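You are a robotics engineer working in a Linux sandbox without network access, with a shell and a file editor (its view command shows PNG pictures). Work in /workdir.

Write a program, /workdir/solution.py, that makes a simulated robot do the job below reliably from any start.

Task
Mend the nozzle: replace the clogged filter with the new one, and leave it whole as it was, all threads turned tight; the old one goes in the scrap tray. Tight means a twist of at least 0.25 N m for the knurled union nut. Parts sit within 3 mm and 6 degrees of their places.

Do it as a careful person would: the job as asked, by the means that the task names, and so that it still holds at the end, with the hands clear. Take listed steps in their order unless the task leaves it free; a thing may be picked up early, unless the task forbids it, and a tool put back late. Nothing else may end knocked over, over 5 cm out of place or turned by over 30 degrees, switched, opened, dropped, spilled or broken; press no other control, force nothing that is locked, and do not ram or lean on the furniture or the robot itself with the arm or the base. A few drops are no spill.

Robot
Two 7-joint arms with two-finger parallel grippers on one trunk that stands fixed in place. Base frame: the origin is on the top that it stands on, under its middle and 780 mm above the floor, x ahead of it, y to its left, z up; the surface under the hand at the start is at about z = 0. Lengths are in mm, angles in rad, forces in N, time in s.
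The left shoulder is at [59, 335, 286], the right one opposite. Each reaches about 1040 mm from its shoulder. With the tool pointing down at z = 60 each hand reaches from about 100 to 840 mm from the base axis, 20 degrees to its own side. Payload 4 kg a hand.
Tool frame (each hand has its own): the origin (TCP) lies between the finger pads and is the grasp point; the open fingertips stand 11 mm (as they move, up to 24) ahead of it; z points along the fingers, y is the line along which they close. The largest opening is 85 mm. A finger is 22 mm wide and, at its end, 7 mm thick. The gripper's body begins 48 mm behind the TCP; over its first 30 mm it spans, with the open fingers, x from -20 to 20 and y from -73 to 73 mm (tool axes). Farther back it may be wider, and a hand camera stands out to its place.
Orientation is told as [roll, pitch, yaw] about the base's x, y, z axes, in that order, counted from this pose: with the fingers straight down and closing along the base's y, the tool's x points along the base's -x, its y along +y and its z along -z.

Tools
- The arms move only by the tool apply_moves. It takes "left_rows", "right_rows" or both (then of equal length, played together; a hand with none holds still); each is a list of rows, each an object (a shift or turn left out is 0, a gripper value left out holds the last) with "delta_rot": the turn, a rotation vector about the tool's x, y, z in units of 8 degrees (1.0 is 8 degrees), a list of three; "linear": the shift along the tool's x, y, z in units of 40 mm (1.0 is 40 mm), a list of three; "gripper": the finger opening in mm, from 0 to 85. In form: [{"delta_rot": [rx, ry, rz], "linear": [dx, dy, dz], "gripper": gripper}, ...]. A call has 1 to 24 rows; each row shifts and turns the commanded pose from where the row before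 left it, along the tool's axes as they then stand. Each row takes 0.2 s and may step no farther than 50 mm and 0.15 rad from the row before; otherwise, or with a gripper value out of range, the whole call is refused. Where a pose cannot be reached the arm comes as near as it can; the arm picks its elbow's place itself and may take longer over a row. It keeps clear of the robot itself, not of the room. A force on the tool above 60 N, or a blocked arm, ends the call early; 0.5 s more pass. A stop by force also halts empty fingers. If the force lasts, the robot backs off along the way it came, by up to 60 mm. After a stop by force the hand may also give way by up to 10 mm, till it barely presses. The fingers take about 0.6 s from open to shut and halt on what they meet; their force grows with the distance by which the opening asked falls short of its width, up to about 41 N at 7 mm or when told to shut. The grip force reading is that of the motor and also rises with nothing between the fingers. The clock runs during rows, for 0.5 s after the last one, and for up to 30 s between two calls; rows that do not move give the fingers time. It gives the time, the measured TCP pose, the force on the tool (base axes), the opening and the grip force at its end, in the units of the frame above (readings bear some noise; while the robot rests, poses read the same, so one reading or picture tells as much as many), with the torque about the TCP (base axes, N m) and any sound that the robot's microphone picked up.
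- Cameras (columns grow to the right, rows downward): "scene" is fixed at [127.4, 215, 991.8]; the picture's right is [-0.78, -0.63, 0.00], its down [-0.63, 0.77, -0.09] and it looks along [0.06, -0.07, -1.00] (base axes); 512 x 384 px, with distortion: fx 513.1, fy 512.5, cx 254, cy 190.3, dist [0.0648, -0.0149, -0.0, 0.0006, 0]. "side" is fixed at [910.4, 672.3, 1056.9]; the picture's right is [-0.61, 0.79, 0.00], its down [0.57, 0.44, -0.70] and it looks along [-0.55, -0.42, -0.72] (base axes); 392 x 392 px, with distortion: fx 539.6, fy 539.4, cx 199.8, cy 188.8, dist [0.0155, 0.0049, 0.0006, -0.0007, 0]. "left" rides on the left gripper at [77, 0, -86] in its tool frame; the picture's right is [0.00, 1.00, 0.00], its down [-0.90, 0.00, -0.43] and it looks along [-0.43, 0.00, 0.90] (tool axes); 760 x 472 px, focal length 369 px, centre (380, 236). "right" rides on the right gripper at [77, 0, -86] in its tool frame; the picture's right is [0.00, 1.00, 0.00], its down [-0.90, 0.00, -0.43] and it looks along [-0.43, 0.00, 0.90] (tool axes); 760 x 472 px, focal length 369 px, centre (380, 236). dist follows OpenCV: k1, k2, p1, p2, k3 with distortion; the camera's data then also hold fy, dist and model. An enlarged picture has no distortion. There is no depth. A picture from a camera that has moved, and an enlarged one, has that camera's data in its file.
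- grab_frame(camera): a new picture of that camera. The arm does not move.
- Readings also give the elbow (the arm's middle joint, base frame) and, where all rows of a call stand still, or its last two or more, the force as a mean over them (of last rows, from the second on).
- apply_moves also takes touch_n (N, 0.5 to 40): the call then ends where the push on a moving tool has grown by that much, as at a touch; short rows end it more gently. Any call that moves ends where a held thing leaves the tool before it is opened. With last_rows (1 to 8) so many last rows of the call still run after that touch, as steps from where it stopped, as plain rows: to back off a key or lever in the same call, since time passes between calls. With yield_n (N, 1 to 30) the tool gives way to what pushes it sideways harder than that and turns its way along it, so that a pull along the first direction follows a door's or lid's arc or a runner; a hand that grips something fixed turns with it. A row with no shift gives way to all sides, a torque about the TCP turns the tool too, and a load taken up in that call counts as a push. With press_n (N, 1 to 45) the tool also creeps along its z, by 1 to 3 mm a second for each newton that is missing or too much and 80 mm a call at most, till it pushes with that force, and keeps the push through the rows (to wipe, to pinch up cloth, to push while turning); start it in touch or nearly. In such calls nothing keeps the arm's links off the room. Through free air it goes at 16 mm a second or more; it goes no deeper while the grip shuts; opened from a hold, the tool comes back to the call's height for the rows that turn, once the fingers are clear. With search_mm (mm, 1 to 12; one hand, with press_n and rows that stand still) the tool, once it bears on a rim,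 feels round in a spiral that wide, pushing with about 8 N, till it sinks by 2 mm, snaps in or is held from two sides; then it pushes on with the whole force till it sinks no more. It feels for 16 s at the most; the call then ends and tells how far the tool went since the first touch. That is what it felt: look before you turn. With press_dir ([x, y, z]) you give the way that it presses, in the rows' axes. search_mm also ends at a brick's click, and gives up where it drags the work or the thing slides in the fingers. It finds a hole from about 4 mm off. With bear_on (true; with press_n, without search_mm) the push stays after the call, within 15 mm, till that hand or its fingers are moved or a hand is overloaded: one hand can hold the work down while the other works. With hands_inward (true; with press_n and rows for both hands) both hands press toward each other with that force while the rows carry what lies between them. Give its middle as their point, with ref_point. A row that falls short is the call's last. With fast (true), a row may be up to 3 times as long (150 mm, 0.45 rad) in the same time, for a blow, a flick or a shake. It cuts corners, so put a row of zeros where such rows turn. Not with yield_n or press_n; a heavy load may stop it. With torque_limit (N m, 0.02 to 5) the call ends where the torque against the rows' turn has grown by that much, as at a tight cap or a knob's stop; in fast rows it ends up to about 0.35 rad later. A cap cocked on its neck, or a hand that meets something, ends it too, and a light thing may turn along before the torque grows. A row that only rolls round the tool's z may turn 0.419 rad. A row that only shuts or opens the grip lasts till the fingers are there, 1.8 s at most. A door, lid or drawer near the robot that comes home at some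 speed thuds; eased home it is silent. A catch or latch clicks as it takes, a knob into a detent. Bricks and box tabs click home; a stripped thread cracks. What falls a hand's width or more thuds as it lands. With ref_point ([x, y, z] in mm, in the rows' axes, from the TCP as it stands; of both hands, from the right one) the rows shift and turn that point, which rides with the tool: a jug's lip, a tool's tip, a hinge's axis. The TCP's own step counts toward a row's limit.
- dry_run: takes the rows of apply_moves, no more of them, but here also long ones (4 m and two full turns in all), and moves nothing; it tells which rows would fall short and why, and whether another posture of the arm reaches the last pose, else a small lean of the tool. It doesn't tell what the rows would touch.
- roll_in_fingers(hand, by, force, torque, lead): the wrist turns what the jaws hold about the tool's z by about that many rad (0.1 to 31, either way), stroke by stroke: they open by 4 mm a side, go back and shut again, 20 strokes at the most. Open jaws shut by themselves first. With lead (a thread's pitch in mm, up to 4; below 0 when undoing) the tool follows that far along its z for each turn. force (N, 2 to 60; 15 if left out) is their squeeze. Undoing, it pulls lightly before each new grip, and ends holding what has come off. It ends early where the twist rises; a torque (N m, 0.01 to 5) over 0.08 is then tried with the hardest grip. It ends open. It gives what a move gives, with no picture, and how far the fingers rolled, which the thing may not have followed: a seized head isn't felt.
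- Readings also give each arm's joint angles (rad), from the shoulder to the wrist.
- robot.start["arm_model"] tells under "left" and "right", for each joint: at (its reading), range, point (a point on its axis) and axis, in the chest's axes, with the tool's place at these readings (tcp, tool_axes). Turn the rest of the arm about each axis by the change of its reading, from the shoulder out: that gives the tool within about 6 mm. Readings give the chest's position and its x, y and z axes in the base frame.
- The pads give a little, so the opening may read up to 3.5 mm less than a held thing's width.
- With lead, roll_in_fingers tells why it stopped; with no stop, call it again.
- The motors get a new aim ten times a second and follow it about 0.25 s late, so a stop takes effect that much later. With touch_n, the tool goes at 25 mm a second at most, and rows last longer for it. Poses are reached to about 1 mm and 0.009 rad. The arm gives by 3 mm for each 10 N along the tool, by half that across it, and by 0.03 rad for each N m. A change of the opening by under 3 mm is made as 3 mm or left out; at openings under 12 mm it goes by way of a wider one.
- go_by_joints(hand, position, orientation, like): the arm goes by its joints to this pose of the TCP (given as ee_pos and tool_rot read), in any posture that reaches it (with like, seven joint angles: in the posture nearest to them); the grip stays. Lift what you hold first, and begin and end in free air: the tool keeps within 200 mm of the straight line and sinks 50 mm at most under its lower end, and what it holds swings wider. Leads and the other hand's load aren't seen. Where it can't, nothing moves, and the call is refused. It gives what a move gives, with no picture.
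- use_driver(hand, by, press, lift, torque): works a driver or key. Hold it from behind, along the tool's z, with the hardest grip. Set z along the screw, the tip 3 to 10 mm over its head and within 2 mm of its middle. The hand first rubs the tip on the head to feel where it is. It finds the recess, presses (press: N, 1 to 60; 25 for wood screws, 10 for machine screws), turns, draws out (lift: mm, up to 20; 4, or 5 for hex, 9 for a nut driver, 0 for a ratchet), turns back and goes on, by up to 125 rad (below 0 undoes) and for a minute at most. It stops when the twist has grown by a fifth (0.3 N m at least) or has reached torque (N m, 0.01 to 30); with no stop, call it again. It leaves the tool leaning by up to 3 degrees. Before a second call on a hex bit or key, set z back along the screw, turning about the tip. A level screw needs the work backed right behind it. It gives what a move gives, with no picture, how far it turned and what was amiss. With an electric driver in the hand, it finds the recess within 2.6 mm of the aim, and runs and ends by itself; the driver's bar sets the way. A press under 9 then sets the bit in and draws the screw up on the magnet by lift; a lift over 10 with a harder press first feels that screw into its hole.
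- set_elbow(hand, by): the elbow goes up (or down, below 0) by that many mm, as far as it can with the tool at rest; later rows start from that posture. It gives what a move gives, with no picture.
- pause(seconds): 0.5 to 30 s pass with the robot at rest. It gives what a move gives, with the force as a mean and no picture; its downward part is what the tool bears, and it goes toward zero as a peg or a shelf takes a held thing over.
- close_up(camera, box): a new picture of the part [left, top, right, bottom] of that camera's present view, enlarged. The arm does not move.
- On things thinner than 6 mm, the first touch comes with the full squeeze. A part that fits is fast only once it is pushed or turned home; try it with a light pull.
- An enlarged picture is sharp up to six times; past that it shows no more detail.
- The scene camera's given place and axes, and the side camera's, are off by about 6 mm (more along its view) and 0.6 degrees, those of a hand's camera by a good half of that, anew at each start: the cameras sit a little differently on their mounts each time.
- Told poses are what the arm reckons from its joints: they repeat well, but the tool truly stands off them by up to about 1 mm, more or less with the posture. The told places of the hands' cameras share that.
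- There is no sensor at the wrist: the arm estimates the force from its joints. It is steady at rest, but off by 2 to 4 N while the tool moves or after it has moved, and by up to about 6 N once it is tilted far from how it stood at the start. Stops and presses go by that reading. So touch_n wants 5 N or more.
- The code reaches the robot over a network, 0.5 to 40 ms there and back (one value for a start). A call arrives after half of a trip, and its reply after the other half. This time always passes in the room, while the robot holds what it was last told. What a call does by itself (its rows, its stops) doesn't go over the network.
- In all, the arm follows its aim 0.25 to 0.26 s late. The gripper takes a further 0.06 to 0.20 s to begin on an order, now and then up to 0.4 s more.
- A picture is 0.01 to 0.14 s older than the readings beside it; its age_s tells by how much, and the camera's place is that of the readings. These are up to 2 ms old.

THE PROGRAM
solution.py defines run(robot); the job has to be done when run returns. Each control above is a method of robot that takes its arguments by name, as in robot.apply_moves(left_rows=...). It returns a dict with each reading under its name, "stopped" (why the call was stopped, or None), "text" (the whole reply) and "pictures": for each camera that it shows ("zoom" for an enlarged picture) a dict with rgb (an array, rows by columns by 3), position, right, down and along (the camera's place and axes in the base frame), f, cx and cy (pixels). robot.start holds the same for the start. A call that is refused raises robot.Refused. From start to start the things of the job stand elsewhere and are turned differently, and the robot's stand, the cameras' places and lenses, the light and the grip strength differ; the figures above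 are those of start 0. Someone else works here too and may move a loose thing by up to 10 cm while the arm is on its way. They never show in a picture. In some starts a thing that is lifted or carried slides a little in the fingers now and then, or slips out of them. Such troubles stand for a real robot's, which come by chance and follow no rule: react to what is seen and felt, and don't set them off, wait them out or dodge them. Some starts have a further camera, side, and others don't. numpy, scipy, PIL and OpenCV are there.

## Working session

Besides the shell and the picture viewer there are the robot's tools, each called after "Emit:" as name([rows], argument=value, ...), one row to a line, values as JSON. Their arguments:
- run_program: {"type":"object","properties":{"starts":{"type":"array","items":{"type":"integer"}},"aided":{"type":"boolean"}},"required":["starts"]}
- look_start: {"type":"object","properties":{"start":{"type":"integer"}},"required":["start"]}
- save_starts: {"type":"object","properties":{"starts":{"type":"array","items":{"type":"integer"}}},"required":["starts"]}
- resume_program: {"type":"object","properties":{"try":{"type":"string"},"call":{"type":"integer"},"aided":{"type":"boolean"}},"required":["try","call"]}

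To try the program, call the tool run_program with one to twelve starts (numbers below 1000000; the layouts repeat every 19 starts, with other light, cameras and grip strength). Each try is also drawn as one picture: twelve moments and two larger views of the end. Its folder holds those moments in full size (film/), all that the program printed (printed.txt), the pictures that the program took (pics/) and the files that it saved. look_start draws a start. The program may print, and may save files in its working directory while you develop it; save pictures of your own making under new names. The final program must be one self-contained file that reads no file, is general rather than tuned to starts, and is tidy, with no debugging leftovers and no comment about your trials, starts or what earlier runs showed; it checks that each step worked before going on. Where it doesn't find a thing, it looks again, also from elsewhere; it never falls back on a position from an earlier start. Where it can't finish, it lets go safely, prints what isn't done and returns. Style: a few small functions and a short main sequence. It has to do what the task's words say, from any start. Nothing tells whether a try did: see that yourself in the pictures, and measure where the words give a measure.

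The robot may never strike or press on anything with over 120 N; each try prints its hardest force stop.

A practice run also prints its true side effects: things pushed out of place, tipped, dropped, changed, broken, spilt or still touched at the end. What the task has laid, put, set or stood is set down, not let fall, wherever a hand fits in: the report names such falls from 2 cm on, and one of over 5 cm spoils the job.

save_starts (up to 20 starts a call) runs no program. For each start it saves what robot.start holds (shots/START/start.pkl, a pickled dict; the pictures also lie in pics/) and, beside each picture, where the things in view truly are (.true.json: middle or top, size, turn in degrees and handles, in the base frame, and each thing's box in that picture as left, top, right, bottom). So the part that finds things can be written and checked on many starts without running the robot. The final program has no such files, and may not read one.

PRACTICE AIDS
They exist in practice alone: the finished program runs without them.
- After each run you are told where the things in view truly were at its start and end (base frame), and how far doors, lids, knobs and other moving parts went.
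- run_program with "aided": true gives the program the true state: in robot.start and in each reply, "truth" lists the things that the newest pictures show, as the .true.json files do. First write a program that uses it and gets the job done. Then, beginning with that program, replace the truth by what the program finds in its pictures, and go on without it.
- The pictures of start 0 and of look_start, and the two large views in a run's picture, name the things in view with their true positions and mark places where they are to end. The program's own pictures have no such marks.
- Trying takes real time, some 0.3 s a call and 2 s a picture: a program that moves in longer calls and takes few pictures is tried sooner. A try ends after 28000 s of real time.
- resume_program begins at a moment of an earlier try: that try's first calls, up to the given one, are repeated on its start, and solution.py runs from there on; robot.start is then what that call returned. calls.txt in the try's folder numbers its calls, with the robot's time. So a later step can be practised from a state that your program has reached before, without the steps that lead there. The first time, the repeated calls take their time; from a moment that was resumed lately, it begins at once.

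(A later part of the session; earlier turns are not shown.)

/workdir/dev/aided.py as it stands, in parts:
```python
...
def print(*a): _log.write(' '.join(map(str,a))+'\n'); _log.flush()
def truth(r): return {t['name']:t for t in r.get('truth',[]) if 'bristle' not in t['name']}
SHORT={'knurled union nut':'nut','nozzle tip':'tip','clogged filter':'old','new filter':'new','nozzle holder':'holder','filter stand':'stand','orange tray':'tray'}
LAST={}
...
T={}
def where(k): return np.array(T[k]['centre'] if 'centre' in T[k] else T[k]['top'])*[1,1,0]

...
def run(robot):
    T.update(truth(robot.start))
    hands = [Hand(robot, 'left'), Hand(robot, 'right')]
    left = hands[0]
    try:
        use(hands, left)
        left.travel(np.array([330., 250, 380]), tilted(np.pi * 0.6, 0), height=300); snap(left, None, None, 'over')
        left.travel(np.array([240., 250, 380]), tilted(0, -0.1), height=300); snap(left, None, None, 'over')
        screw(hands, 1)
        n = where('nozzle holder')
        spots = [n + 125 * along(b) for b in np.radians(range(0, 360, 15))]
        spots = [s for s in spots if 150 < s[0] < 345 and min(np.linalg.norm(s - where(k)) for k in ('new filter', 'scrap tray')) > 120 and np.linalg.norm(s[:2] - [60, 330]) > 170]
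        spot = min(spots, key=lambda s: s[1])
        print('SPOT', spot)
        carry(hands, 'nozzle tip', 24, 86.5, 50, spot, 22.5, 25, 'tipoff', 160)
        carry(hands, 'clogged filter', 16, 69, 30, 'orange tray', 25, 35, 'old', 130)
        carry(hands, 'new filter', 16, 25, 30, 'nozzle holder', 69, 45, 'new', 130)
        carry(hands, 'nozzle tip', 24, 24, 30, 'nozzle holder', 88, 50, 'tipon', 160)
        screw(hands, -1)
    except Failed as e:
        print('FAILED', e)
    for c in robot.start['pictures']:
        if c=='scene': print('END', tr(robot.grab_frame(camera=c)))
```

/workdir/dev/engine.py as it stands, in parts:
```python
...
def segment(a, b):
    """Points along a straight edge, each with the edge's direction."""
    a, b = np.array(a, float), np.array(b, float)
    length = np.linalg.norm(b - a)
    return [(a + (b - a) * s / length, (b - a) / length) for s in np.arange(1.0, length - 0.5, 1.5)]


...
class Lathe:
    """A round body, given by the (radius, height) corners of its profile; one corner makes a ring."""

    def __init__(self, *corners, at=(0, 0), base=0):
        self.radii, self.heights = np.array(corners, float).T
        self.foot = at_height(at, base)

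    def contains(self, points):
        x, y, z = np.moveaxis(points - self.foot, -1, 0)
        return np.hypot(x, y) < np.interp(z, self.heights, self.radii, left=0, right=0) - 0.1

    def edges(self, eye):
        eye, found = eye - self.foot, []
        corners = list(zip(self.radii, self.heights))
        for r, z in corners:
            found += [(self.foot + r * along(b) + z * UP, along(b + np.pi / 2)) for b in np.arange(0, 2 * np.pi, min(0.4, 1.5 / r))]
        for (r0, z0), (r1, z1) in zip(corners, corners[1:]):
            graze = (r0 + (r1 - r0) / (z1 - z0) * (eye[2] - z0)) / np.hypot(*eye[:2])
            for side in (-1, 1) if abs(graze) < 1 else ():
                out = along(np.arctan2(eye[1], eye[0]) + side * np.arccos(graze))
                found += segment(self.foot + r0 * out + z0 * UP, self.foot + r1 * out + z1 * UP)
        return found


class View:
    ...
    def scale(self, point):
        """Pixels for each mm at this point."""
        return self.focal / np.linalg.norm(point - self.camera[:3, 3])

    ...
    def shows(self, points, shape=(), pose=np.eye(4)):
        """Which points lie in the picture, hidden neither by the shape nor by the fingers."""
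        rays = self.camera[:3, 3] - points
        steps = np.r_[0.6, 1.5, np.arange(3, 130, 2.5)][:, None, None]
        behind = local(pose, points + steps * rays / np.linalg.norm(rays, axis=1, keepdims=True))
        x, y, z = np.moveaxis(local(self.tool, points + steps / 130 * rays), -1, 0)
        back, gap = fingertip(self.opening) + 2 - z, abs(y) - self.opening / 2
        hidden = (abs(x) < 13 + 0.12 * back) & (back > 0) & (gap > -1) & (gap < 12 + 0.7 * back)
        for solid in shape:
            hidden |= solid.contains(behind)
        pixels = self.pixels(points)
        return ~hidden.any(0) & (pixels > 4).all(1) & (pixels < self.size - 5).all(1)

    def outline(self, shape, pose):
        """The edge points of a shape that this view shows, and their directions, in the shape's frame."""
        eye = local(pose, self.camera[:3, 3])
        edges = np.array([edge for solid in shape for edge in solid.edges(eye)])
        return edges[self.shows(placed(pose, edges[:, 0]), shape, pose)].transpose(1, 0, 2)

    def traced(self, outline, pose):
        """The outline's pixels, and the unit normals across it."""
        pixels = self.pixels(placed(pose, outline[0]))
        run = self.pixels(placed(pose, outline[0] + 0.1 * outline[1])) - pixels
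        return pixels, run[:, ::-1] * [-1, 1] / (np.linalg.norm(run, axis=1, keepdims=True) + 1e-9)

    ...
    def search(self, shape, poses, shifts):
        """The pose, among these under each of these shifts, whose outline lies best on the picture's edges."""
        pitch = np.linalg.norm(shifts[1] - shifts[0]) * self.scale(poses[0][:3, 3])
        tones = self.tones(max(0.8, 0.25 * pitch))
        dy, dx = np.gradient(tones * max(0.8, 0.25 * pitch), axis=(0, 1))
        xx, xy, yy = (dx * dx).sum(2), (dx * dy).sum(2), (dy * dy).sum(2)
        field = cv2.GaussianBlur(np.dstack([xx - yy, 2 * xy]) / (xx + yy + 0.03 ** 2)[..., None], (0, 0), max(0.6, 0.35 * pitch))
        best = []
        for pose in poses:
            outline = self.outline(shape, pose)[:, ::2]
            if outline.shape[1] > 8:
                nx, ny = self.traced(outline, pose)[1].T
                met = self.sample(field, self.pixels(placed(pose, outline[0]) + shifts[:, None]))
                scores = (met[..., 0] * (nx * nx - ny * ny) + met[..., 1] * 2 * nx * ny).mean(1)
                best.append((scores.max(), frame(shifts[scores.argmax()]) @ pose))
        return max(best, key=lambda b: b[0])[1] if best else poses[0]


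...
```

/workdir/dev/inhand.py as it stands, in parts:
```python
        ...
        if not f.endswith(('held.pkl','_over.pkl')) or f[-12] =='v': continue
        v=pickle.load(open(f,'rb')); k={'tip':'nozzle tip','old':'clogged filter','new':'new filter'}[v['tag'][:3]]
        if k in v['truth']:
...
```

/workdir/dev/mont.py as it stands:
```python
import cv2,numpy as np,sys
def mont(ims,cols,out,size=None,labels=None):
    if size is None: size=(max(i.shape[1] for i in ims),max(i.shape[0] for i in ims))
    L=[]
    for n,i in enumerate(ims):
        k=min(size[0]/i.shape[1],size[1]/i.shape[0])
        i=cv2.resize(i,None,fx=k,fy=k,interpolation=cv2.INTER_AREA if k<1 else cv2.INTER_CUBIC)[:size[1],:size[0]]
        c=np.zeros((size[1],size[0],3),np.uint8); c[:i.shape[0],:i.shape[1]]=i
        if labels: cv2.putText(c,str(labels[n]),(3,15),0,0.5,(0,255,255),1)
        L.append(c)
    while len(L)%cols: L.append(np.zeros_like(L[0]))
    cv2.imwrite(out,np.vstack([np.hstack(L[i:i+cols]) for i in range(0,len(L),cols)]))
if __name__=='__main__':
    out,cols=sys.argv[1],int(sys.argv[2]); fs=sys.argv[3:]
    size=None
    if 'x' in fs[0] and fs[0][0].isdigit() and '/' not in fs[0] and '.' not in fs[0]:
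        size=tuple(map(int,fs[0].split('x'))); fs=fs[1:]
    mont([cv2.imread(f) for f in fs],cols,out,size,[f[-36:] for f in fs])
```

View /tmp/a.png

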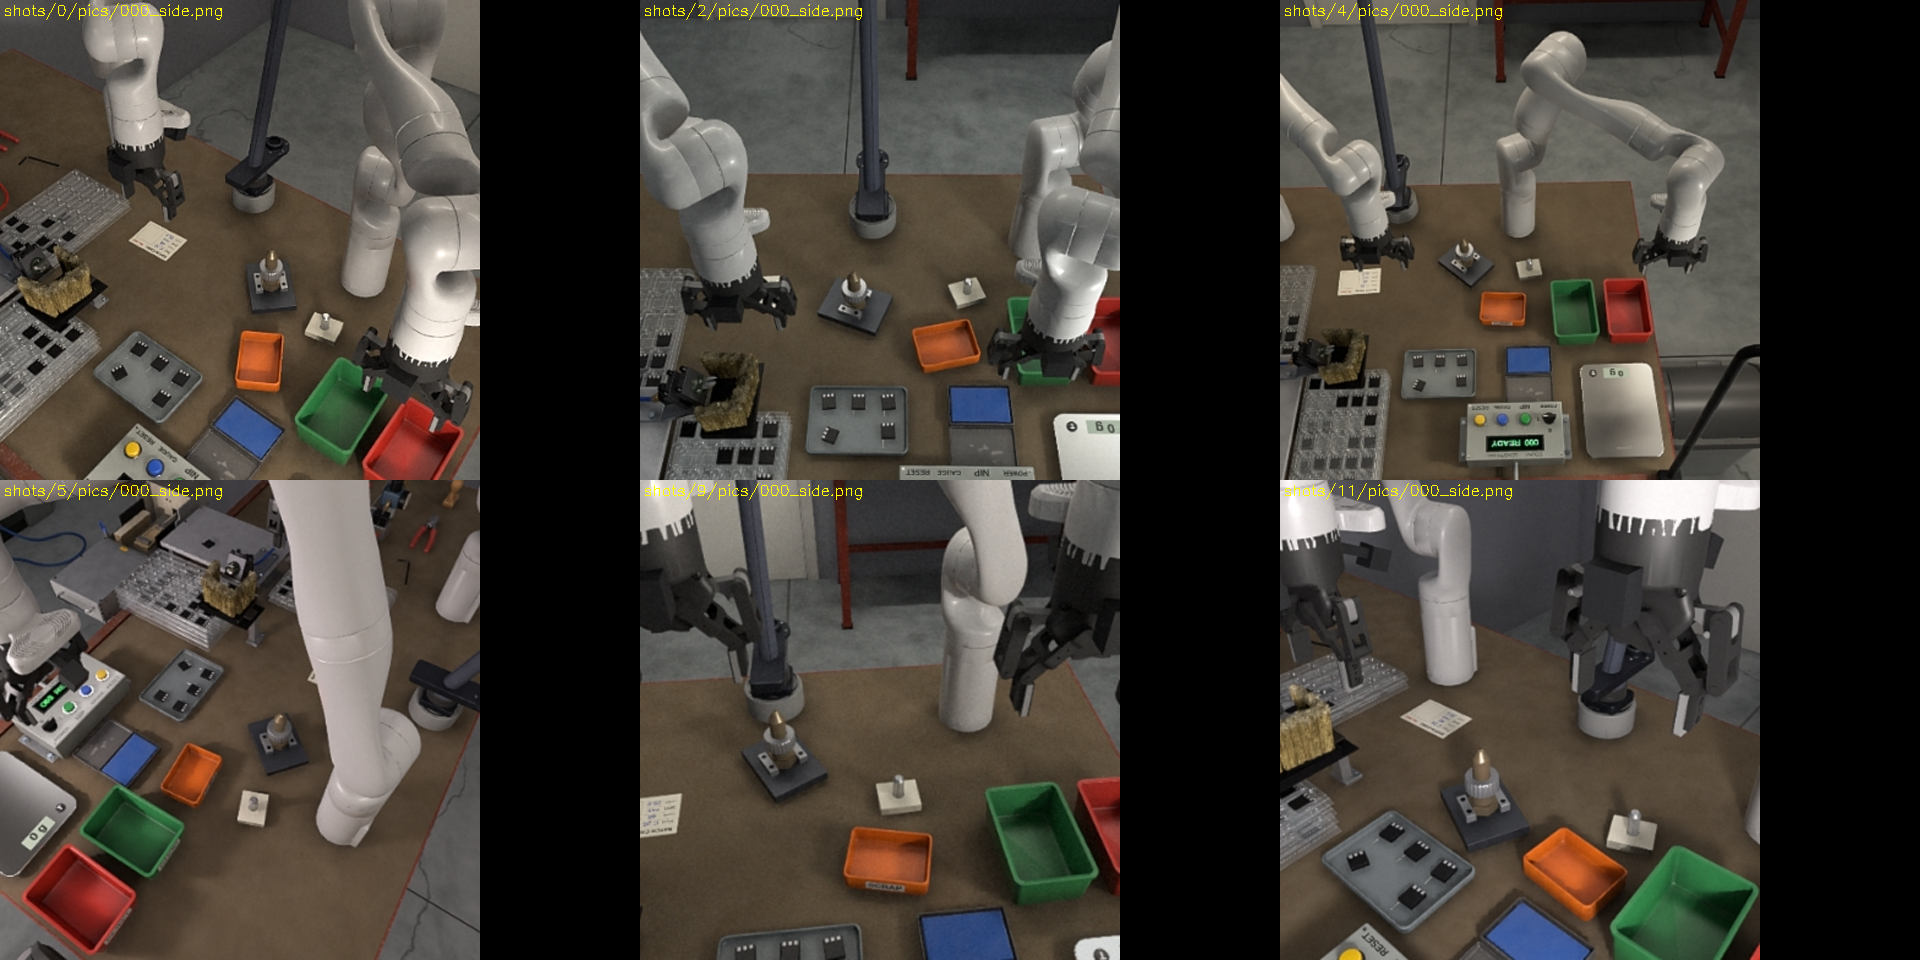

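```bash
cd /workdir && mkdir -p src && cat > src/a_geometry.py <<'E'
"""Replace the clogged filter of a nozzle that stands in its holder.

Things are found by laying their shapes over the pictures of the hands' cameras, and are looked at
again before each grasp and after each step. Lengths are in mm, angles in rad, and poses are 4 x 4
matrices in the base frame.
"""
import re

import cv2
import numpy as np
from scipy import ndimage
from scipy.optimize import least_squares
from scipy.spatial.transform import Rotation

UP = np.array([0.0, 0.0, 1.0])


class Failed(Exception):
    """The step cannot be done."""


class Again(Exception):
    """Something is not as expected, and the step has to begin anew."""


# ---------------------------------------------------------------- geometry

def wrap(angle):
    return (angle + np.pi) % (2 * np.pi) - np.pi


def along(bearing):
    return np.array([np.cos(bearing), np.sin(bearing), 0.0])


def bearing_of(vector):
    return np.arctan2(vector[1], vector[0])


def at_height(point, z):
    return np.array([point[0], point[1], z], float)


def apart(a, b):
    """The level distance between points."""
    return np.linalg.norm((a - b)[..., :2], axis=-1)


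def turned(vector):
    return cv2.Rodrigues(np.array(vector, float))[0]


def frame(pos=(0, 0, 0), axes=np.eye(3)):
    pose = np.eye(4)
    pose[:3, :3], pose[:3, 3] = axes, pos
    return pose


def origin(pose):
    return pose[:3, 3]


def placed(pose, points):
    return points @ pose[:3, :3].T + origin(pose)


def local(pose, points):
    return (points - origin(pose)) @ pose[:3, :3]


def raised(pose, by):
    return frame(by * UP) @ pose


def nudged(pose, change, axes=np.eye(3)):
    """The pose shifted along, and turned about, these axes."""
    return frame(origin(pose) + axes @ change[:3], turned(axes @ change[3:]) @ pose[:3, :3])


def yawed(pose, angles):
    return [nudged(pose, [0, 0, 0, 0, 0, angle]) for angle in angles]


def grid(reach, pitch, first=(1, 0, 0), second=(0, 1, 0)):
    steps = np.arange(-reach, reach + 0.01, pitch)
    return np.array([a * np.array(first) + b * np.array(second) for a in steps for b in steps])


def tool_axes(heading, lean):
    """Tool axes with the camera towards `heading` and the wrist leaning by the level vector `lean`."""
    return turned([-lean[1], lean[0], 0]) @ turned(heading * UP) @ np.diag([1.0, -1.0, -1.0])


def tilted(heading, tilt):
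    """Tool axes whose closing line stays level, so that the pads fit an upright part."""
    return tool_axes(heading, tilt * along(heading))


def heading_and_lean(pose):
    lean = np.arccos(np.clip(-pose[2, 2], -1, 1)) * along(bearing_of(-pose[:3, 2]))
    return bearing_of(turned([lean[1], -lean[0], 0]) @ pose[:3, 0]), lean


def fingertip(opening):
    """How far the fingertips stand ahead of the TCP."""
    return np.interp(opening, [0, 16, 24, 46, 60, 85], [24, 23.6, 23.2, 20.7, 18, 11])
E
cat > src/b_vision.py <<'E'


# ---------------------------------------------------------------- seeing

def segment(a, b):
    """Points along a straight edge, each with the edge's direction."""
    length = np.linalg.norm(b - a)
    return [(a + (b - a) * s / length, (b - a) / length) for s in np.arange(1.0, length - 0.5, 1.5)]


class Block:
    """A box that stands square to its thing's axes."""

    def __init__(self, length, width, bottom, top, at=(0, 0)):
        self.half = np.array([length, width, top - bottom]) / 2
        self.centre = at_height(at, (bottom + top) / 2)

    def contains(self, points):
        return (np.abs(points - self.centre) < self.half - 0.1).all(-1)

    def edges(self, eye):
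        corners = np.array(list(np.ndindex(2, 2, 2))) * 2 - 1
        return [edge for a in corners for b in corners if (b >= a).all() and (b - a).sum() == 2
                for edge in segment(self.centre + a * self.half, self.centre + b * self.half)]


class Lathe:
    """A round body, given by the (radius, height) corners of its profile; one corner makes a ring."""

    def __init__(self, *corners, at=(0, 0), base=0):
        self.corners, self.foot = corners, at_height(at, base)

    def contains(self, points):
        x, y, z = np.moveaxis(points - self.foot, -1, 0)
        radii, heights = np.transpose(self.corners)
        return np.hypot(x, y) < np.interp(z, heights, radii, left=0, right=0) - 0.1

    def edges(self, eye):
        eye = eye - self.foot
        found = [(self.foot + r * along(b) + z * UP, along(b + np.pi / 2))
                 for r, z in self.corners for b in np.arange(0, 2 * np.pi, min(0.4, 1.5 / r))]
        for (r0, z0), (r1, z1) in zip(self.corners, self.corners[1:]):
            graze = (r0 + (r1 - r0) / (z1 - z0) * (eye[2] - z0)) / np.hypot(*eye[:2])
            for side in (-1, 1) if abs(graze) < 1 else ():
                out = along(bearing_of(eye) + side * np.arccos(graze))
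                found += segment(self.foot + r0 * out + z0 * UP, self.foot + r1 * out + z1 * UP)
        return found


def sample(image, pixels):
    flat = pixels.reshape(-1, pixels.shape[-2], 2).astype(np.float32)
    values = cv2.remap(image, flat, None, cv2.INTER_LINEAR, borderMode=cv2.BORDER_REPLICATE)
    return values.reshape(*pixels.shape[:-1], -1)


class View:
    """A picture of a hand's camera, and the means to lay a shape (a list of solids) over it."""

    def __init__(self, picture, tool, mount, opening):
        self.camera, self.tool, self.opening = tool @ mount, tool, opening
        self.focal, self.centre = picture['f'], np.array([picture['cx'], picture['cy']]) - 0.5
        self.rgb = picture['rgb'].astype(np.float32)
        self.size = np.array(self.rgb.shape[1::-1])

    def pixels(self, points):
        seen = local(self.camera, points)
        return self.centre + self.focal * seen[..., :2] / np.maximum(seen[..., 2:], 1)

    def scale(self, point):
        """Pixels for each mm at this point."""
        return self.focal / max(local(self.camera, point)[2], 50)

    def tones(self, blur):
        """Brightness and two hues, all logarithmic, so that their differences hold in any light."""
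        red, green, blue = np.log(cv2.GaussianBlur(self.rgb, (0, 0), blur) + 15).transpose(2, 0, 1)
        return np.dstack([(red + green + blue) / 3, 1.5 * (red - blue), red + blue - 2 * green])

    def shows(self, points, shape=(), pose=np.eye(4)):
        """Which points lie in the picture, hidden neither by the shape nor by the fingers."""
        rays = origin(self.camera) - points
        steps = np.r_[0.6, 1.5, np.arange(3, 150, 2.5)][:, None, None] * rays / np.linalg.norm(rays, axis=1)[:, None]
        x, y, z = np.moveaxis(local(self.tool, origin(self.camera) - steps), -1, 0)
        back, gap = fingertip(self.opening) + 2 - z, abs(y) - self.opening / 2
        hidden = (abs(x) < 13 + 0.12 * back) & (back > 0) & (gap > -1) & (gap < 12 + 0.7 * back)
        in_front = local(pose, points + steps)
        for solid in shape:
            hidden |= solid.contains(in_front)
        pixels = self.pixels(points)
        return ~hidden.any(0) & (pixels > 4).all(1) & (pixels < self.size - 5).all(1)

    def outline(self, shape, pose):
        """The edge points of a shape that this view shows, and their directions, in the shape's frame."""
        eye = local(pose, origin(self.camera))
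        edges = np.array([edge for solid in shape for edge in solid.edges(eye)])
        return edges[self.shows(placed(pose, edges[:, 0]), shape, pose)].transpose(1, 0, 2)

    def traced(self, outline, pose):
        """The outline's pixels, and the unit normals across it."""
        pixels = self.pixels(placed(pose, outline[0]))
        run_on = self.pixels(placed(pose, outline[0] + 0.1 * outline[1])) - pixels
        return pixels, run_on[:, ::-1] * [-1, 1] / (np.linalg.norm(run_on, axis=1)[:, None] + 1e-9)

    def search(self, shape, poses, shifts):
        """The pose, among these under each of these shifts, whose outline lies best on the picture's edges."""
        pitch = np.linalg.norm(shifts[1] - shifts[0]) * self.scale(origin(poses[0]))
        blur = max(0.8, 0.25 * pitch)
        dy, dx = np.gradient(self.tones(blur) * blur, axis=(0, 1))
        xx, xy, yy = (dx * dx).sum(2), (dx * dy).sum(2), (dy * dy).sum(2)
        field = np.dstack([xx - yy, 2 * xy]) / (xx + yy + 0.03 ** 2)[..., None]
        field = cv2.GaussianBlur(field, (0, 0), max(0.6, 0.35 * pitch))
        best, top = poses[0], -1
        for pose in poses:
            outline = self.outline(shape, pose)[:, ::2]
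            if outline.shape[1] > 8:
                nx, ny = self.traced(outline, pose)[1].T
                met = sample(field, self.pixels(placed(pose, outline[0]) + shifts[:, None]))
                scores = (met[..., 0] * (nx * nx - ny * ny) + met[..., 1] * 2 * nx * ny).mean(1)
                if scores.max() > top:
                    best, top = frame(shifts[scores.argmax()]) @ pose, scores.max()
        return best

    def fit(self, shape, start, slack, axes=np.eye(3)):
        """Draw the shape onto the picture's edges; gives its pose and the share of its outline that was met.

        `slack` holds the shifts along, and the turns about, `axes` that the first pose may be off by.
        """
        slack, change, pose = np.array(slack) + 1e-6, np.zeros(6), start
        scale = self.scale(origin(start))
        grain = max(0.8, 0.25 * scale)
        tones = self.tones(grain)
        for spreads in ((2.5, 1.8, 1.2), (0.8, 0.6, 0.5), (0.5,)):
            outline = self.outline(shape, pose)
            if outline.shape[1] < 25:
                return pose, 0.0
            for spread in spreads:
                pixels, normals = self.traced(outline, pose)
                offsets, clear = nearest_edges(tones, pixels, normals, max(spread * scale, 0.7), grain)
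                tried = [self.traced(outline, nudged(start, change + step, axes))[0] for step in np.eye(6) * 1e-4]
                slopes = ((tried - pixels) * normals).sum(2) * 1e4
                weighed = slopes * clear / (0.8 * scale) ** 2
                change += np.linalg.solve(weighed @ slopes.T + np.diag(slack ** -2),
                                          weighed @ offsets - change / slack ** 2)
                pose = nudged(start, change, axes)
        return pose, float(clear.mean())


def nearest_edges(tones, pixels, normals, spread, grain):
    """How far across an outline, in pixels, the likeliest edge lies at each point, and how clear it is."""
    offsets = np.arange(-3 * spread - 2 * grain, 3 * spread + 2 * grain, grain / 3)
    lines = pixels[:, None] + offsets[:, None] * normals[:, None]
    beside = grain * normals[:, None, ::-1] * [-1, 1]
    profiles = sum(sample(tones, lines + k * beside) for k in (-1.5, 0, 1.5)) / 3
    slope = np.linalg.norm(profiles[:, 6:] - profiles[:, :-6], axis=2)
    before, here, after = slope[:, :-2], slope[:, 1:-1], slope[:, 2:]
    peaks = offsets[4:-4] + grain / 6 * (after - before) / np.maximum(2 * here - before - after, 1e-6)
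    clear = np.where((here >= before) & (here > after), here ** 2 / (here ** 2 + 0.06 ** 2), 0)
    clear *= np.exp(-0.5 * (offsets[4:-4] / spread) ** 2)
    best = np.arange(len(pixels)), clear.argmax(1)
    return np.where(clear[best] > 0, peaks[best], 0), clear[best]


class Chart:
    """The strip of bench in front of the robot, as one view shows it from above."""
    PITCH = 4.0
    CELLS = np.moveaxis(np.mgrid[40:500:PITCH, -340:840:PITCH, 0:1][..., 0], 0, -1)

    def __init__(self, view):
        self.view, self.tones = view, view.tones(1.2)
        self.shown = np.array([view.shows(row) for row in self.CELLS])
        tones = sample(self.tones, view.pixels(self.CELLS))
        self.table = np.median(tones[self.shown], axis=0)
        bare = (abs(tones - self.table + [0.1, 0, 0]) < [0.55, 0.2, 0.12]).all(2) & self.shown
        bare = np.pad(ndimage.median_filter(bare, 3), 1)
        self.room = ndimage.distance_transform_edt(bare, self.PITCH)[1:-1, 1:-1]

    def room_at(self, point):
        """How far round this point the table is bare."""
        cell = np.clip((point - self.CELLS[0, 0])[:2] / self.PITCH, 0, np.array(self.room.shape) - 1)
        return self.room[tuple(cell.round().astype(int))]

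    def patches(self, tone, span, count):
        """The likeliest places of a patch about `span` wide that differs from the table by `tone`."""
        tones = sample(self.tones, self.view.pixels(self.CELLS + 15 * UP)) - self.table
        like = np.exp(-0.5 * (((tones - tone) / [0.4, 0.15 + 0.15 * abs(tone[1]), 0.2]) ** 2).sum(2)) * self.shown
        inner, outer = (ndimage.gaussian_filter(like, k * span / self.PITCH) for k in (0.3, 0.6))
        score = inner - 1.2 * outer
        peaks = (score == ndimage.maximum_filter(score, 7)) & (score > 0.03)
        return self.CELLS[peaks][np.argsort(-score[peaks])[:count]]


def mount_error(views, poses):
    """How a camera sits off its told place, from what several views make of one thing on the table.

    Gives the correction, the thing's true pose, and the largest disagreement that is left.
    """
    corners = np.array(list(np.ndindex(2, 2, 2))) * [80, 60, 80] - [40, 30, -16]
    seen = [local(view.camera, placed(pose, corners)) for view, pose in zip(views, poses)]

    def unpacked(x):
        return nudged(np.eye(4), x[:6]), frame(at_height(x[6:8], 0), turned(x[8] * UP))

    def misfit(x):
        error, thing = unpacked(x)
        gaps = [local(view.camera @ error, placed(thing, corners)) - s for view, s in zip(views, seen)]
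        return np.r_[np.ravel(np.array(gaps) * [1, 1, 0.5]), x[:6] / [3, 3, 4, 0.005, 0.005, 0.005]]

    solved = least_squares(misfit, np.r_[np.zeros(6), poses[0][:2, 3], bearing_of(poses[0][:3, 0])])
    return *unpacked(solved.x), np.abs(solved.fun[:-6]).max()
E
cat > src/c_hand.py <<'E'


# ---------------------------------------------------------------- moving

WRIST = 310.0               # from the TCP back to the wrist's centre
REACH = (258.0, 722.0)      # usable distances from shoulder to wrist
CRUISE = 175.0              # an empty hand at this height passes over the nozzle
BALLS = np.array([(77, 0, -90), (55, 25, -165), (55, -25, -165), (0, 45, -60), (0, -45, -60), (0, 0, -110),
                  (0, 0, -230)], float)
RADII = np.array([26, 35, 35, 26, 26, 42, 48], float)   # with BALLS, the bulk of camera, gripper and wrist


class Hand:
    """One arm with its gripper and camera: its readings, its reach and its moves."""

    def __init__(self, robot, side):
        self.robot, self.side = robot, side
        models, chest = robot.start['arm_model'], np.array(robot.start['chest position'])
        self.shoulder = at_height(chest + models[side]['point'][0], chest[2])
        self.posts = np.array([chest] + [chest + model['point'][0] for model in models.values()])
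        self.roll_sign = -np.sign(np.dot(models[side]['axis'][6], np.array(models[side]['tool_axes'])[2]))
        self.read(robot.start)
        self.aim = self.pose
        self.lens = robot.start['pictures'][side]
        camera = frame(self.lens['position'], np.transpose([self.lens[k] for k in ('right', 'down', 'along')]))
        self.mount, self.calibrated = np.linalg.inv(self.pose) @ camera, False

    def read(self, reply):
        def value(name):
            return np.array(reply[f'{self.side}_{name}'], float)
        axes = Rotation.from_euler('xyz', value('tool_rot')).as_matrix() @ np.diag([-1.0, 1.0, -1.0])
        self.pose, self.opening = frame(value('ee_pos'), axes), float(value('opening'))
        self.twist, self.rolled = value('wrist_torque')[2], self.roll_sign * value('joint angles')[6]

    def look(self, point=None, reach=None):
        """A view of all that the camera sees, or an enlarged one of what lies within `reach` of a point."""
        if point is None:
            picture = self.robot.grab_frame(camera=self.side)['pictures'][self.side]
        else:
            whole = View(self.lens, self.pose, self.mount, self.opening)
            middle, half = np.clip(whole.pixels(point), 0, whole.size), reach * whole.scale(point)
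            box = np.clip([middle - half, middle + half], 0, whole.size).astype(int)
            picture = self.robot.close_up(camera=self.side, box=box.ravel().tolist())['pictures']['zoom']
        return View(picture, self.pose, self.mount, self.opening)

    def arm(self, pose):
        """From the shoulder to the wrist."""
        return origin(pose) - WRIST * pose[:3, 2] - self.shoulder

    def roll(self, pose):
        """How far the last joint stands from its middle in this pose."""
        return wrap(heading_and_lean(pose)[0] - bearing_of(self.arm(pose)))

    def margin(self, pose):
        """The room, in mm, that a pose leaves to the arm's limits and to the robot's own posts."""
        arm, balls = self.arm(pose), placed(pose, BALLS)
        gaps = apart(balls[:, None], self.posts).min(1) - RADII - np.interp(balls[:, 2], [150, 220], [52, 66])
        return min(np.linalg.norm(arm) - REACH[0], REACH[1] - np.linalg.norm(arm), np.hypot(*arm[:2]) - 150,
                   100 * (2.6 - abs(self.roll(pose))), gaps.min())

    def line(self, start, end, step=45.0, turn=0.14):
        """Poses along a straight way; the hand rolls the way round that its last joint allows."""
        (h0, lean0), (_, lean1) = heading_and_lean(start), heading_and_lean(end)
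        near = bearing_of(self.arm(start)) + (self.rolled if np.allclose(start[:3, :3], self.aim[:3, :3]) else 0)
        h0, h1 = near + wrap(h0 - near), bearing_of(self.arm(end)) + self.roll(end)
        if np.allclose(start[:3, :3], end[:3, :3], atol=0.05):
            h1 = h0 + wrap(h1 - h0)
        shift, swing = origin(end) - origin(start), abs(h1 - h0) + np.linalg.norm(lean1 - lean0)
        count = int(max(np.linalg.norm(shift) / step, swing / turn)) + 1
        return [frame(origin(start) + s * shift, tool_axes(h0 + s * (h1 - h0), lean0 + s * (lean1 - lean0)))
                for s in np.arange(1, count + 1) / count]

    def way(self, pose, height, step=45.0, turn=0.14):
        """Poses that lead up to `height`, across, and down to the pose."""
        poses = [self.aim]
        for end in [raised(p, max(0, height - p[2, 3])) for p in (self.aim, pose)] + [pose]:
            if not np.allclose(end, poses[-1], atol=1e-4):
                poses += self.line(poses[-1], end, step, turn)
        return poses[1:]

    def rows(self, poses):
        steps = [np.linalg.inv(a) @ b for a, b in zip([self.aim] + poses, poses)]
        return [{'linear': (origin(step) / 40).round(6).tolist(),
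                 'delta_rot': (Rotation.from_matrix(step[:3, :3]).as_rotvec(degrees=True) / 8).round(6).tolist()}
                for step in steps]

    def reachable(self, poses):
        """Ask the robot which of these poses it would reach, one after the other."""
        lead = self.way(poses[0], CRUISE, step=400, turn=1.5)[:-1]
        text = self.robot.dry_run(**{f'{self.side}_rows': self.rows(lead + poses)})['text']
        short = re.search(r'fall short: row ([\d, ]+)', text)
        rows = [int(number) for number in re.findall(r'\d+', short.group(1))] if short else []
        return ~np.isin(len(lead) + 1 + np.arange(len(poses)), rows)

    def follow(self, poses, opening=None, **options):
        """Go through the poses; gives why the move was stopped, or None."""
        for first in range(0, len(poses), 24):
            rows = self.rows(poses[first:first + 24])
            if opening is not None:
                rows[0]['gripper'] = float(opening)
            reply = self.robot.apply_moves(**{f'{self.side}_rows': rows}, **options)
            self.read(reply)
            self.aim = self.pose if reply['stopped'] else poses[first + len(rows) - 1]
            if reply['stopped']:
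                return reply['stopped']
        return None

    def move(self, pose, step=45.0, **options):
        return self.follow(self.line(self.aim, pose, step), **options)

    def grip(self, opening):
        self.read(self.robot.apply_moves(**{f'{self.side}_rows': [{'gripper': float(opening)}]}))

    def settle(self, pose, within=0.8):
        """In free air, take out what is left between the measured pose and the wanted one."""
        for _ in range(3):
            off = (origin(pose) - origin(self.pose)) * [1, 1, 0.6]
            if np.linalg.norm(off) < within and np.allclose(pose[:3, :3], self.pose[:3, :3], atol=0.016 * within):
                return
            self.aim = self.pose
            if np.linalg.norm(off) > 15 + within:
                break
            self.move(pose)
        if np.linalg.norm(origin(pose) - origin(self.pose)) > 2 + within:
            raise Again(f'the {self.side} hand did not get to {origin(pose).round()}')

    def travel(self, pose, height=CRUISE, opening=None, step=45.0):
        self.follow(self.way(pose, height, step), opening)
        self.settle(pose, within=4)

    def lower(self, pose, beyond=0.0):
        """Go down to a pose, and that much farther, unless something is touched; gives how high above it that was."""
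        for _ in range(2):
            self.move(raised(pose, -beyond), touch_n=7)
            if self.pose[2, 3] - pose[2, 3] < 2.5:
                break
        return self.pose[2, 3] - pose[2, 3]

    def withdraw(self, opening, by):
        self.grip(opening)
        self.move(raised(self.aim, by))

    def stand_aside(self):
        bearing = 0.9 if self.side == 'left' else -0.15
        pos = at_height(self.shoulder + 340 * along(bearing), 300)
        if np.linalg.norm(origin(self.pose) - pos) > 30:
            self.travel(frame(pos, tilted(bearing + np.clip(self.rolled, -1.6, 1.6), 0)), height=260)

    def lookouts(self, point):
        """Poses from which the camera overlooks the bench round a point, the easiest first."""
        poses = [frame(axes=tilted(bearing_of(point - self.shoulder), tilt)) for tilt in np.arange(0.1, -0.75, -0.1)]
        poses = [frame(point - placed(pose @ self.mount, 480 * UP)) @ pose for pose in poses]
        return sorted((pose for pose in poses if self.margin(pose) > 0), key=lambda pose: -min(self.margin(pose), 60))
E
cat > src/d_bench.py <<'E'


# ---------------------------------------------------------------- the things

HOLDER = ([Block(120, 90, 0, 16), Lathe((15.6, 48), (15.6, 64)), Lathe((9.4, 64))]
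          + [Block(44, 13.6, 16, 28.3, at=(0, y)) for y in (-25.1, 25.1)]
          + [Lathe((3.8, 29.2), at=(x, y)) for x in (-13, 13) for y in (-25, 25)])
STAND = [Block(60, 50, 0, 14), Lathe((8.8, 14))]
TRAY = [Block(109, 79, 27, 28)]
NUT_SEATED = 54.0           # height of the nut's foot when it is tight
NUT_HANG = 10.0             # how far the nut hangs below the foot of the lifted tip
THREAD, LEAD = 8.0, 1 / np.pi       # the thread's length, and its rise for each radian
CLUTTER = 65.0              # the height allowed for other things near the work
ON_TABLE = (9, 9, 0.3, 0.002, 0.002, 0.1)
SEEN = 0.5                  # a thing counts as seen where this share of its outline is met


def filter_shape(base):
    return [Lathe((8, 1), (8, 42), (5, 46), base=base)]


def tip_shape(base):
    return [Lathe((12, 22), (12, 42), (4.5, 55), (1.2, 57), base=base)]


def nut_shape(base):
    return [Lathe((23, 0), (22, 22), base=base), Lathe((12.75, 22), base=base)]


class Seat:
    """Something that a part can stand in or on; without a shape, a spot on the table."""

    def __init__(self, name='table', shape=(), tone=None, span=0, floor=0, rim=0, pose=None):
        self.name, self.shape, self.tone, self.span = name, list(shape), tone, span
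        self.floor, self.rim, self.pose = floor, rim, pose


class Part:
    """A round part, which the fingers hold no lower than `waist` above its foot."""

    def __init__(self, name, shape, tone, width, length, waist, seat, hang=0):
        self.name, self.shape, self.tone, self.seat = name, shape, tone, seat
        self.width, self.length, self.waist, self.hang = width, length, waist, hang


class Bench:
    """What is known of the things of the job, and how pictures bring it up to date."""

    def __init__(self):
        self.holder = Seat('nozzle holder', HOLDER, (-0.14, -0.57, 0.09), span=100, floor=48, rim=64)
        self.stand = Seat('filter stand', STAND, (0.8, -0.29, 0.0), span=55, floor=4, rim=14)
        self.tray = Seat('scrap tray', TRAY, (0.1, 1.35, 0.17), span=95, floor=4, rim=28)
        self.tip = Part('nozzle tip', tip_shape, (0.4, -0.5, 0.05), 24, 57, 23.5, self.holder, hang=NUT_HANG)
        self.old = Part('clogged filter', filter_shape, (-0.8, 0.0, 0.1), 16, 46, 21, self.holder)
        self.new = Part('new filter', filter_shape, (0.3, -0.45, 0.05), 16, 46, 21, self.stand)
        self.nut_rise, self.chart = 0.0, None

    def parts_in(self, seat):
        return [part for part in (self.tip, self.old, self.new) if part.seat is seat]

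    def base(self, part, seat):
        """The height of a part's foot in a seat."""
        return seat.rim if part is self.tip else seat.floor

    def top(self, seat, without=None):
        return max([seat.rim] + [self.base(p, seat) + p.length for p in self.parts_in(seat) if p is not without])

    def lift(self, part, seat):
        """How far a part has to rise to be well clear of its seat."""
        return self.top(seat, without=part) - self.base(part, seat) + part.hang + 14

    def site(self, part, seat):
        """The pose of a part in a seat."""
        upright = seat.pose[2, 2] > 0.9
        return frame(at_height(origin(seat.pose), self.base(part, seat))) if upright else seat.pose

    def shape(self, seat):
        """A seat's shape with all that stands in it."""
        solids = [solid for part in self.parts_in(seat) for solid in part.shape(self.base(part, seat))]
        nut = nut_shape(NUT_SEATED + self.nut_rise if seat is self.holder else 0) if self.tip.seat is seat else []
        return seat.shape + solids + nut

    def headroom(self, pose):
        """The room, in mm, between the bulk of a hand and the table, the nozzle and what else stands about."""
        balls = placed(pose, BALLS)
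        clutter = np.maximum(balls[:, 2] - CLUTTER, [self.chart.room_at(ball) for ball in balls])
        nozzle = np.maximum(balls[:, 2] - self.top(self.holder), apart(balls, origin(self.holder.pose)) - 23)
        return (np.min([balls[:, 2] - 5, clutter, nozzle], axis=0) - RADII).min()

    def free_spots(self):
        """Bare places on the table that are out of the way of the work, the nearest to the nozzle first."""
        cells, room = self.chart.CELLS[::3, ::3], self.chart.room[::3, ::3]
        seats = (self.holder, self.stand, self.tray, self.tip.seat or self.holder)
        gaps = np.array([apart(cells, origin(seat.pose)) for seat in seats])
        good = (room > 42) & (gaps.min(0) > 115)
        return cells[good][np.argsort((gaps[0] - 2 * np.minimum(room, 65))[good])]

    def pick_out(self, seat):
        """Look for a seat all over the chart; tells whether it was found."""
        view, shape = self.chart.view, self.shape(seat)
        for point in self.chart.patches(seat.tone, seat.span, 3):
            pose = view.search(shape, yawed(frame(point), np.arange(0, np.pi, 0.1)), grid(24, 3))
            pose, share = view.fit(shape, pose, (9, 9, 3, 0.005, 0.005, 0.1))
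            if share > SEEN and view.shows(placed(pose, grid(0.3 * seat.span, 0.3 * seat.span))).mean() > 0.7:
                seat.pose = frame(at_height(origin(pose), 0), turned(bearing_of(pose[:3, 0]) * UP))
                return True
        return False

    def refine(self, view, seat, slack):
        """Correct a seat's pose from a close view; tells whether it is still about where it was."""
        shape = self.shape(seat)
        start = frame(at_height(origin(seat.pose), 0), turned(bearing_of(seat.pose[:3, 0]) * UP))
        pose, share = view.fit(shape, view.search(shape, yawed(start, np.linspace(-0.24, 0.24, 7)), grid(14, 2)), slack)
        if share > SEEN:
            seat.pose = pose
        return share > SEEN

    def shows_seated(self, view, part):
        play = 9 if part.seat is self.tray else 0.3
        shape = part.shape(self.base(part, part.seat))
        pose = view.search(shape, [part.seat.pose], grid(12, 1.5)) if part.seat is self.tray else part.seat.pose
        return view.fit(shape, pose, (play, play, 0.1, 0, 0, 0))[1] > 0.42

    def measure_nut(self, view):
        """How far the nut stands above its seat."""
        shape = nut_shape(NUT_SEATED)
        pose = view.search(shape, [self.holder.pose], np.arange(-1, THREAD + 3)[:, None] * UP)
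        pose, share = view.fit(shape, pose, (0.05, 0.05, 3, 0, 0, 0))
        if share < 0.35:
            raise Again('the nut was not seen')
        self.nut_rise = pose[2, 3] - self.holder.pose[2, 3]
E
cat > dev/vt.py <<'E'
import sys,pickle,glob,time,json
exec(''.join(open(f).read() for f in sorted(glob.glob('/workdir/src/[a-y]_*.py'))))
sys.path.insert(0,'/workdir/dev')
from mont import mont
np.set_printoptions(precision=2,suppress=True,linewidth=170)
NOM=frame([77,0,-86],Rotation.from_euler('xyz',[-25.5,0,90],degrees=True).as_matrix())
M=pickle.load(open('/workdir/dev/mounts.pkl','rb'))
def load(f,cal=True):
    d=pickle.load(open(f,'rb'))
    if 'mount' in d: v=View(d['pic'],d['tool'],d['mount'],d['opening'])
    else: v=View(d['pic'],frame(d['pos'],d['axes']),NOM@(M.get((f.rsplit('/',1)[0],d['side']),np.eye(4)) if cal else np.eye(4)),d['opening'])
    v.d=d; v.f=f; return v
def tpose(t,z=0): return frame(at_height(t.get('centre',t.get('top')),z),turned(np.radians(t['yaw'])*UP))
def draw(v,items,zoom=2,crop=True):
    im=cv2.resize(np.clip(v.rgb[:,:,::-1]*1.4,0,255).astype(np.uint8),None,fx=zoom,fy=zoom,interpolation=cv2.INTER_CUBIC)
    P=[]
    for (shape,pose),c in zip(items,[(0,255,0),(0,0,255),(255,255,0),(255,0,255)]*9):
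        o=v.outline(shape,pose)
        if not o.shape[1]: continue
        px=(v.traced(o,pose)[0]+.5)*zoom-.5; P.append(px)
        for p in px: cv2.circle(im,tuple(int(round(a*16)) for a in p),8*zoom,c,-1,cv2.LINE_AA,4)
    if crop and P:
        P=np.vstack(P); a=np.maximum(P.min(0)-20,0).astype(int); b=(P.max(0)+20).astype(int); im=im[a[1]:b[1],a[0]:b[0]]
    return im
def start_truth(s):
    out={}
    for f in glob.glob(f'/workdir/shots/{int(s)%19}/pics/*.true.json'):
        d=json.load(open(f))
        for t in (d if isinstance(d,list) else d.get('things',d)): out[t['name']]=t
    return out
SH=[]
_fit=View.fit
def _f(*a,**k):
    r=_fit(*a,**k); SH.append(round(r[1],2)); return r
View.fit=_f
def shares():
    r=SH[:]; SH.clear(); return r
E
cat > /tmp/t9.py <<'E'
exec(open('/workdir/dev/vt.py').read())
ims=[]
for f in sorted(glob.glob('/workdir/runs/0*/v0[01]_over.pkl')):
    v=load(f,False); T=start_truth(f.split('start')[1].split('/')[0]); b=Bench(); t=time.time(); b.chart=Chart(v); out=[]
    for seat,k in((b.holder,'nozzle tip'),(b.stand,'new filter'),(b.tray,'scrap tray')):
        ok=b.pick_out(seat); tp=tpose(T[k])
        out.append('%s %s %s'%('vis' if v.shows(origin(tp)[None])[0] else '---',(origin(seat.pose)-origin(tp))[:2].round() if ok else None,shares()))
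    print(f[-22:-9],'%.1fs'%(time.time()-t),' | '.join(out))
    if 'v01' in f:
        im=sample(v.rgb,v.pixels(Chart.CELLS))[:,:,::-1].astype(np.uint8); im[...,1][b.chart.room>0]+=30; im[...,0][b.chart.room>42]=200; ims.append(im[::-1,::-1].copy())
mont(ims,3,'/tmp/a.png',(590,230))
E
python3 /tmp/t9.py
```

```text
8_start14/v00 4.2s vis [-1.  4.] [0.61] | --- None [0.42, 0.43, 0.31] | vis [-4.  5.] [0.55]
8_start14/v01 3.4s vis [2. 1.] [0.68] | vis [ 3. -3.] [0.77] | vis [0. 0.] [0.88]
8_start17/v00 7.6s --- None [0.21, 0.27, 0.29] | --- None [0.34, 0.37, 0.39] | --- None []
8_start17/v01 2.7s vis [ 1. -1.] [0.56] | vis [ 3. -5.] [0.73] | vis [-1. -4.] [0.87]
10_start1/v00 5.9s vis [ 4. -2.] [0.37, 0.72] | --- None [0.43, 0.45, 0.37] | --- None [0.52]
10_start1/v01 4.1s vis [-3. -3.] [0.74] | vis [-3. -4.] [0.66] | vis [-6. -2.] [0.88]
0_start10/v00 10.5s --- None [0.3, 0.45, 0.21] | --- None [0.44, 0.37, 0.25] | --- None []
0_start10/v01 3.9s vis [ 1. -3.] [0.61] | vis [ 2. -8.] [0.76] | vis [ 0. -3.] [0.63]
0_start12/v00 9.9s --- None [0.23, 0.33, 0.28] | vis [-2. -4.] [0.75] | vis [-3. -5.] [0.58]
0_start12/v01 10.5s vis None [0.43, 0.21, 0.37] | vis [-3.  3.] [0.78] | vis [-4.  2.] [0.52]
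0_start13/v00 4.7s vis [3. 3.] [0.76] | --- None [0.45, 0.46, 0.4] | --- None []
0_start13/v01 4.4s vis [ 1. -4.] [0.77] | vis [-0. -6.] [0.8] | vis [-1. -0.] [0.72]
0_start14/v00 5.6s vis [-1.  4.] [0.63] | --- None [0.43, 0.44, 0.31] | vis [1. 1.] [0.89]
0_start14/v01 4.7s vis [2. 1.] [0.67] | vis [ 4. -3.] [0.76] | vis [0. 0.] [0.88]
10_start2/v00 10.9s vis None [0.46, 0.25, 0.27] | vis [11.  4.] [0.74] | vis [8. 2.] [0.81]
10_start2/v01 10.0s vis None [0.37, 0.3, 0.29] | vis [ 5. -8.] [0.76] | vis [ 4. -6.] [0.85]
10_start3/v00 11.3s vis None [0.47, 0.28, 0.31] | --- None [0.41, 0.43, 0.33] | vis [1. 2.] [0.92]
10_start3/v01 4.0s vis [ 2. -1.] [0.73] | vis [ 5. -4.] [0.86] | vis [ 2. -1.] [0.86]
10_start8/v00 9.6s vis None [0.4, 0.24, 0.3] | vis [8. 8.] [0.73] | vis [3. 9.] [0.73]
10_start8/v01 3.5s vis [5. 1.] [0.5] | vis [ 4. -3.] [0.66] | vis [-1. -4.] [0.66]
```

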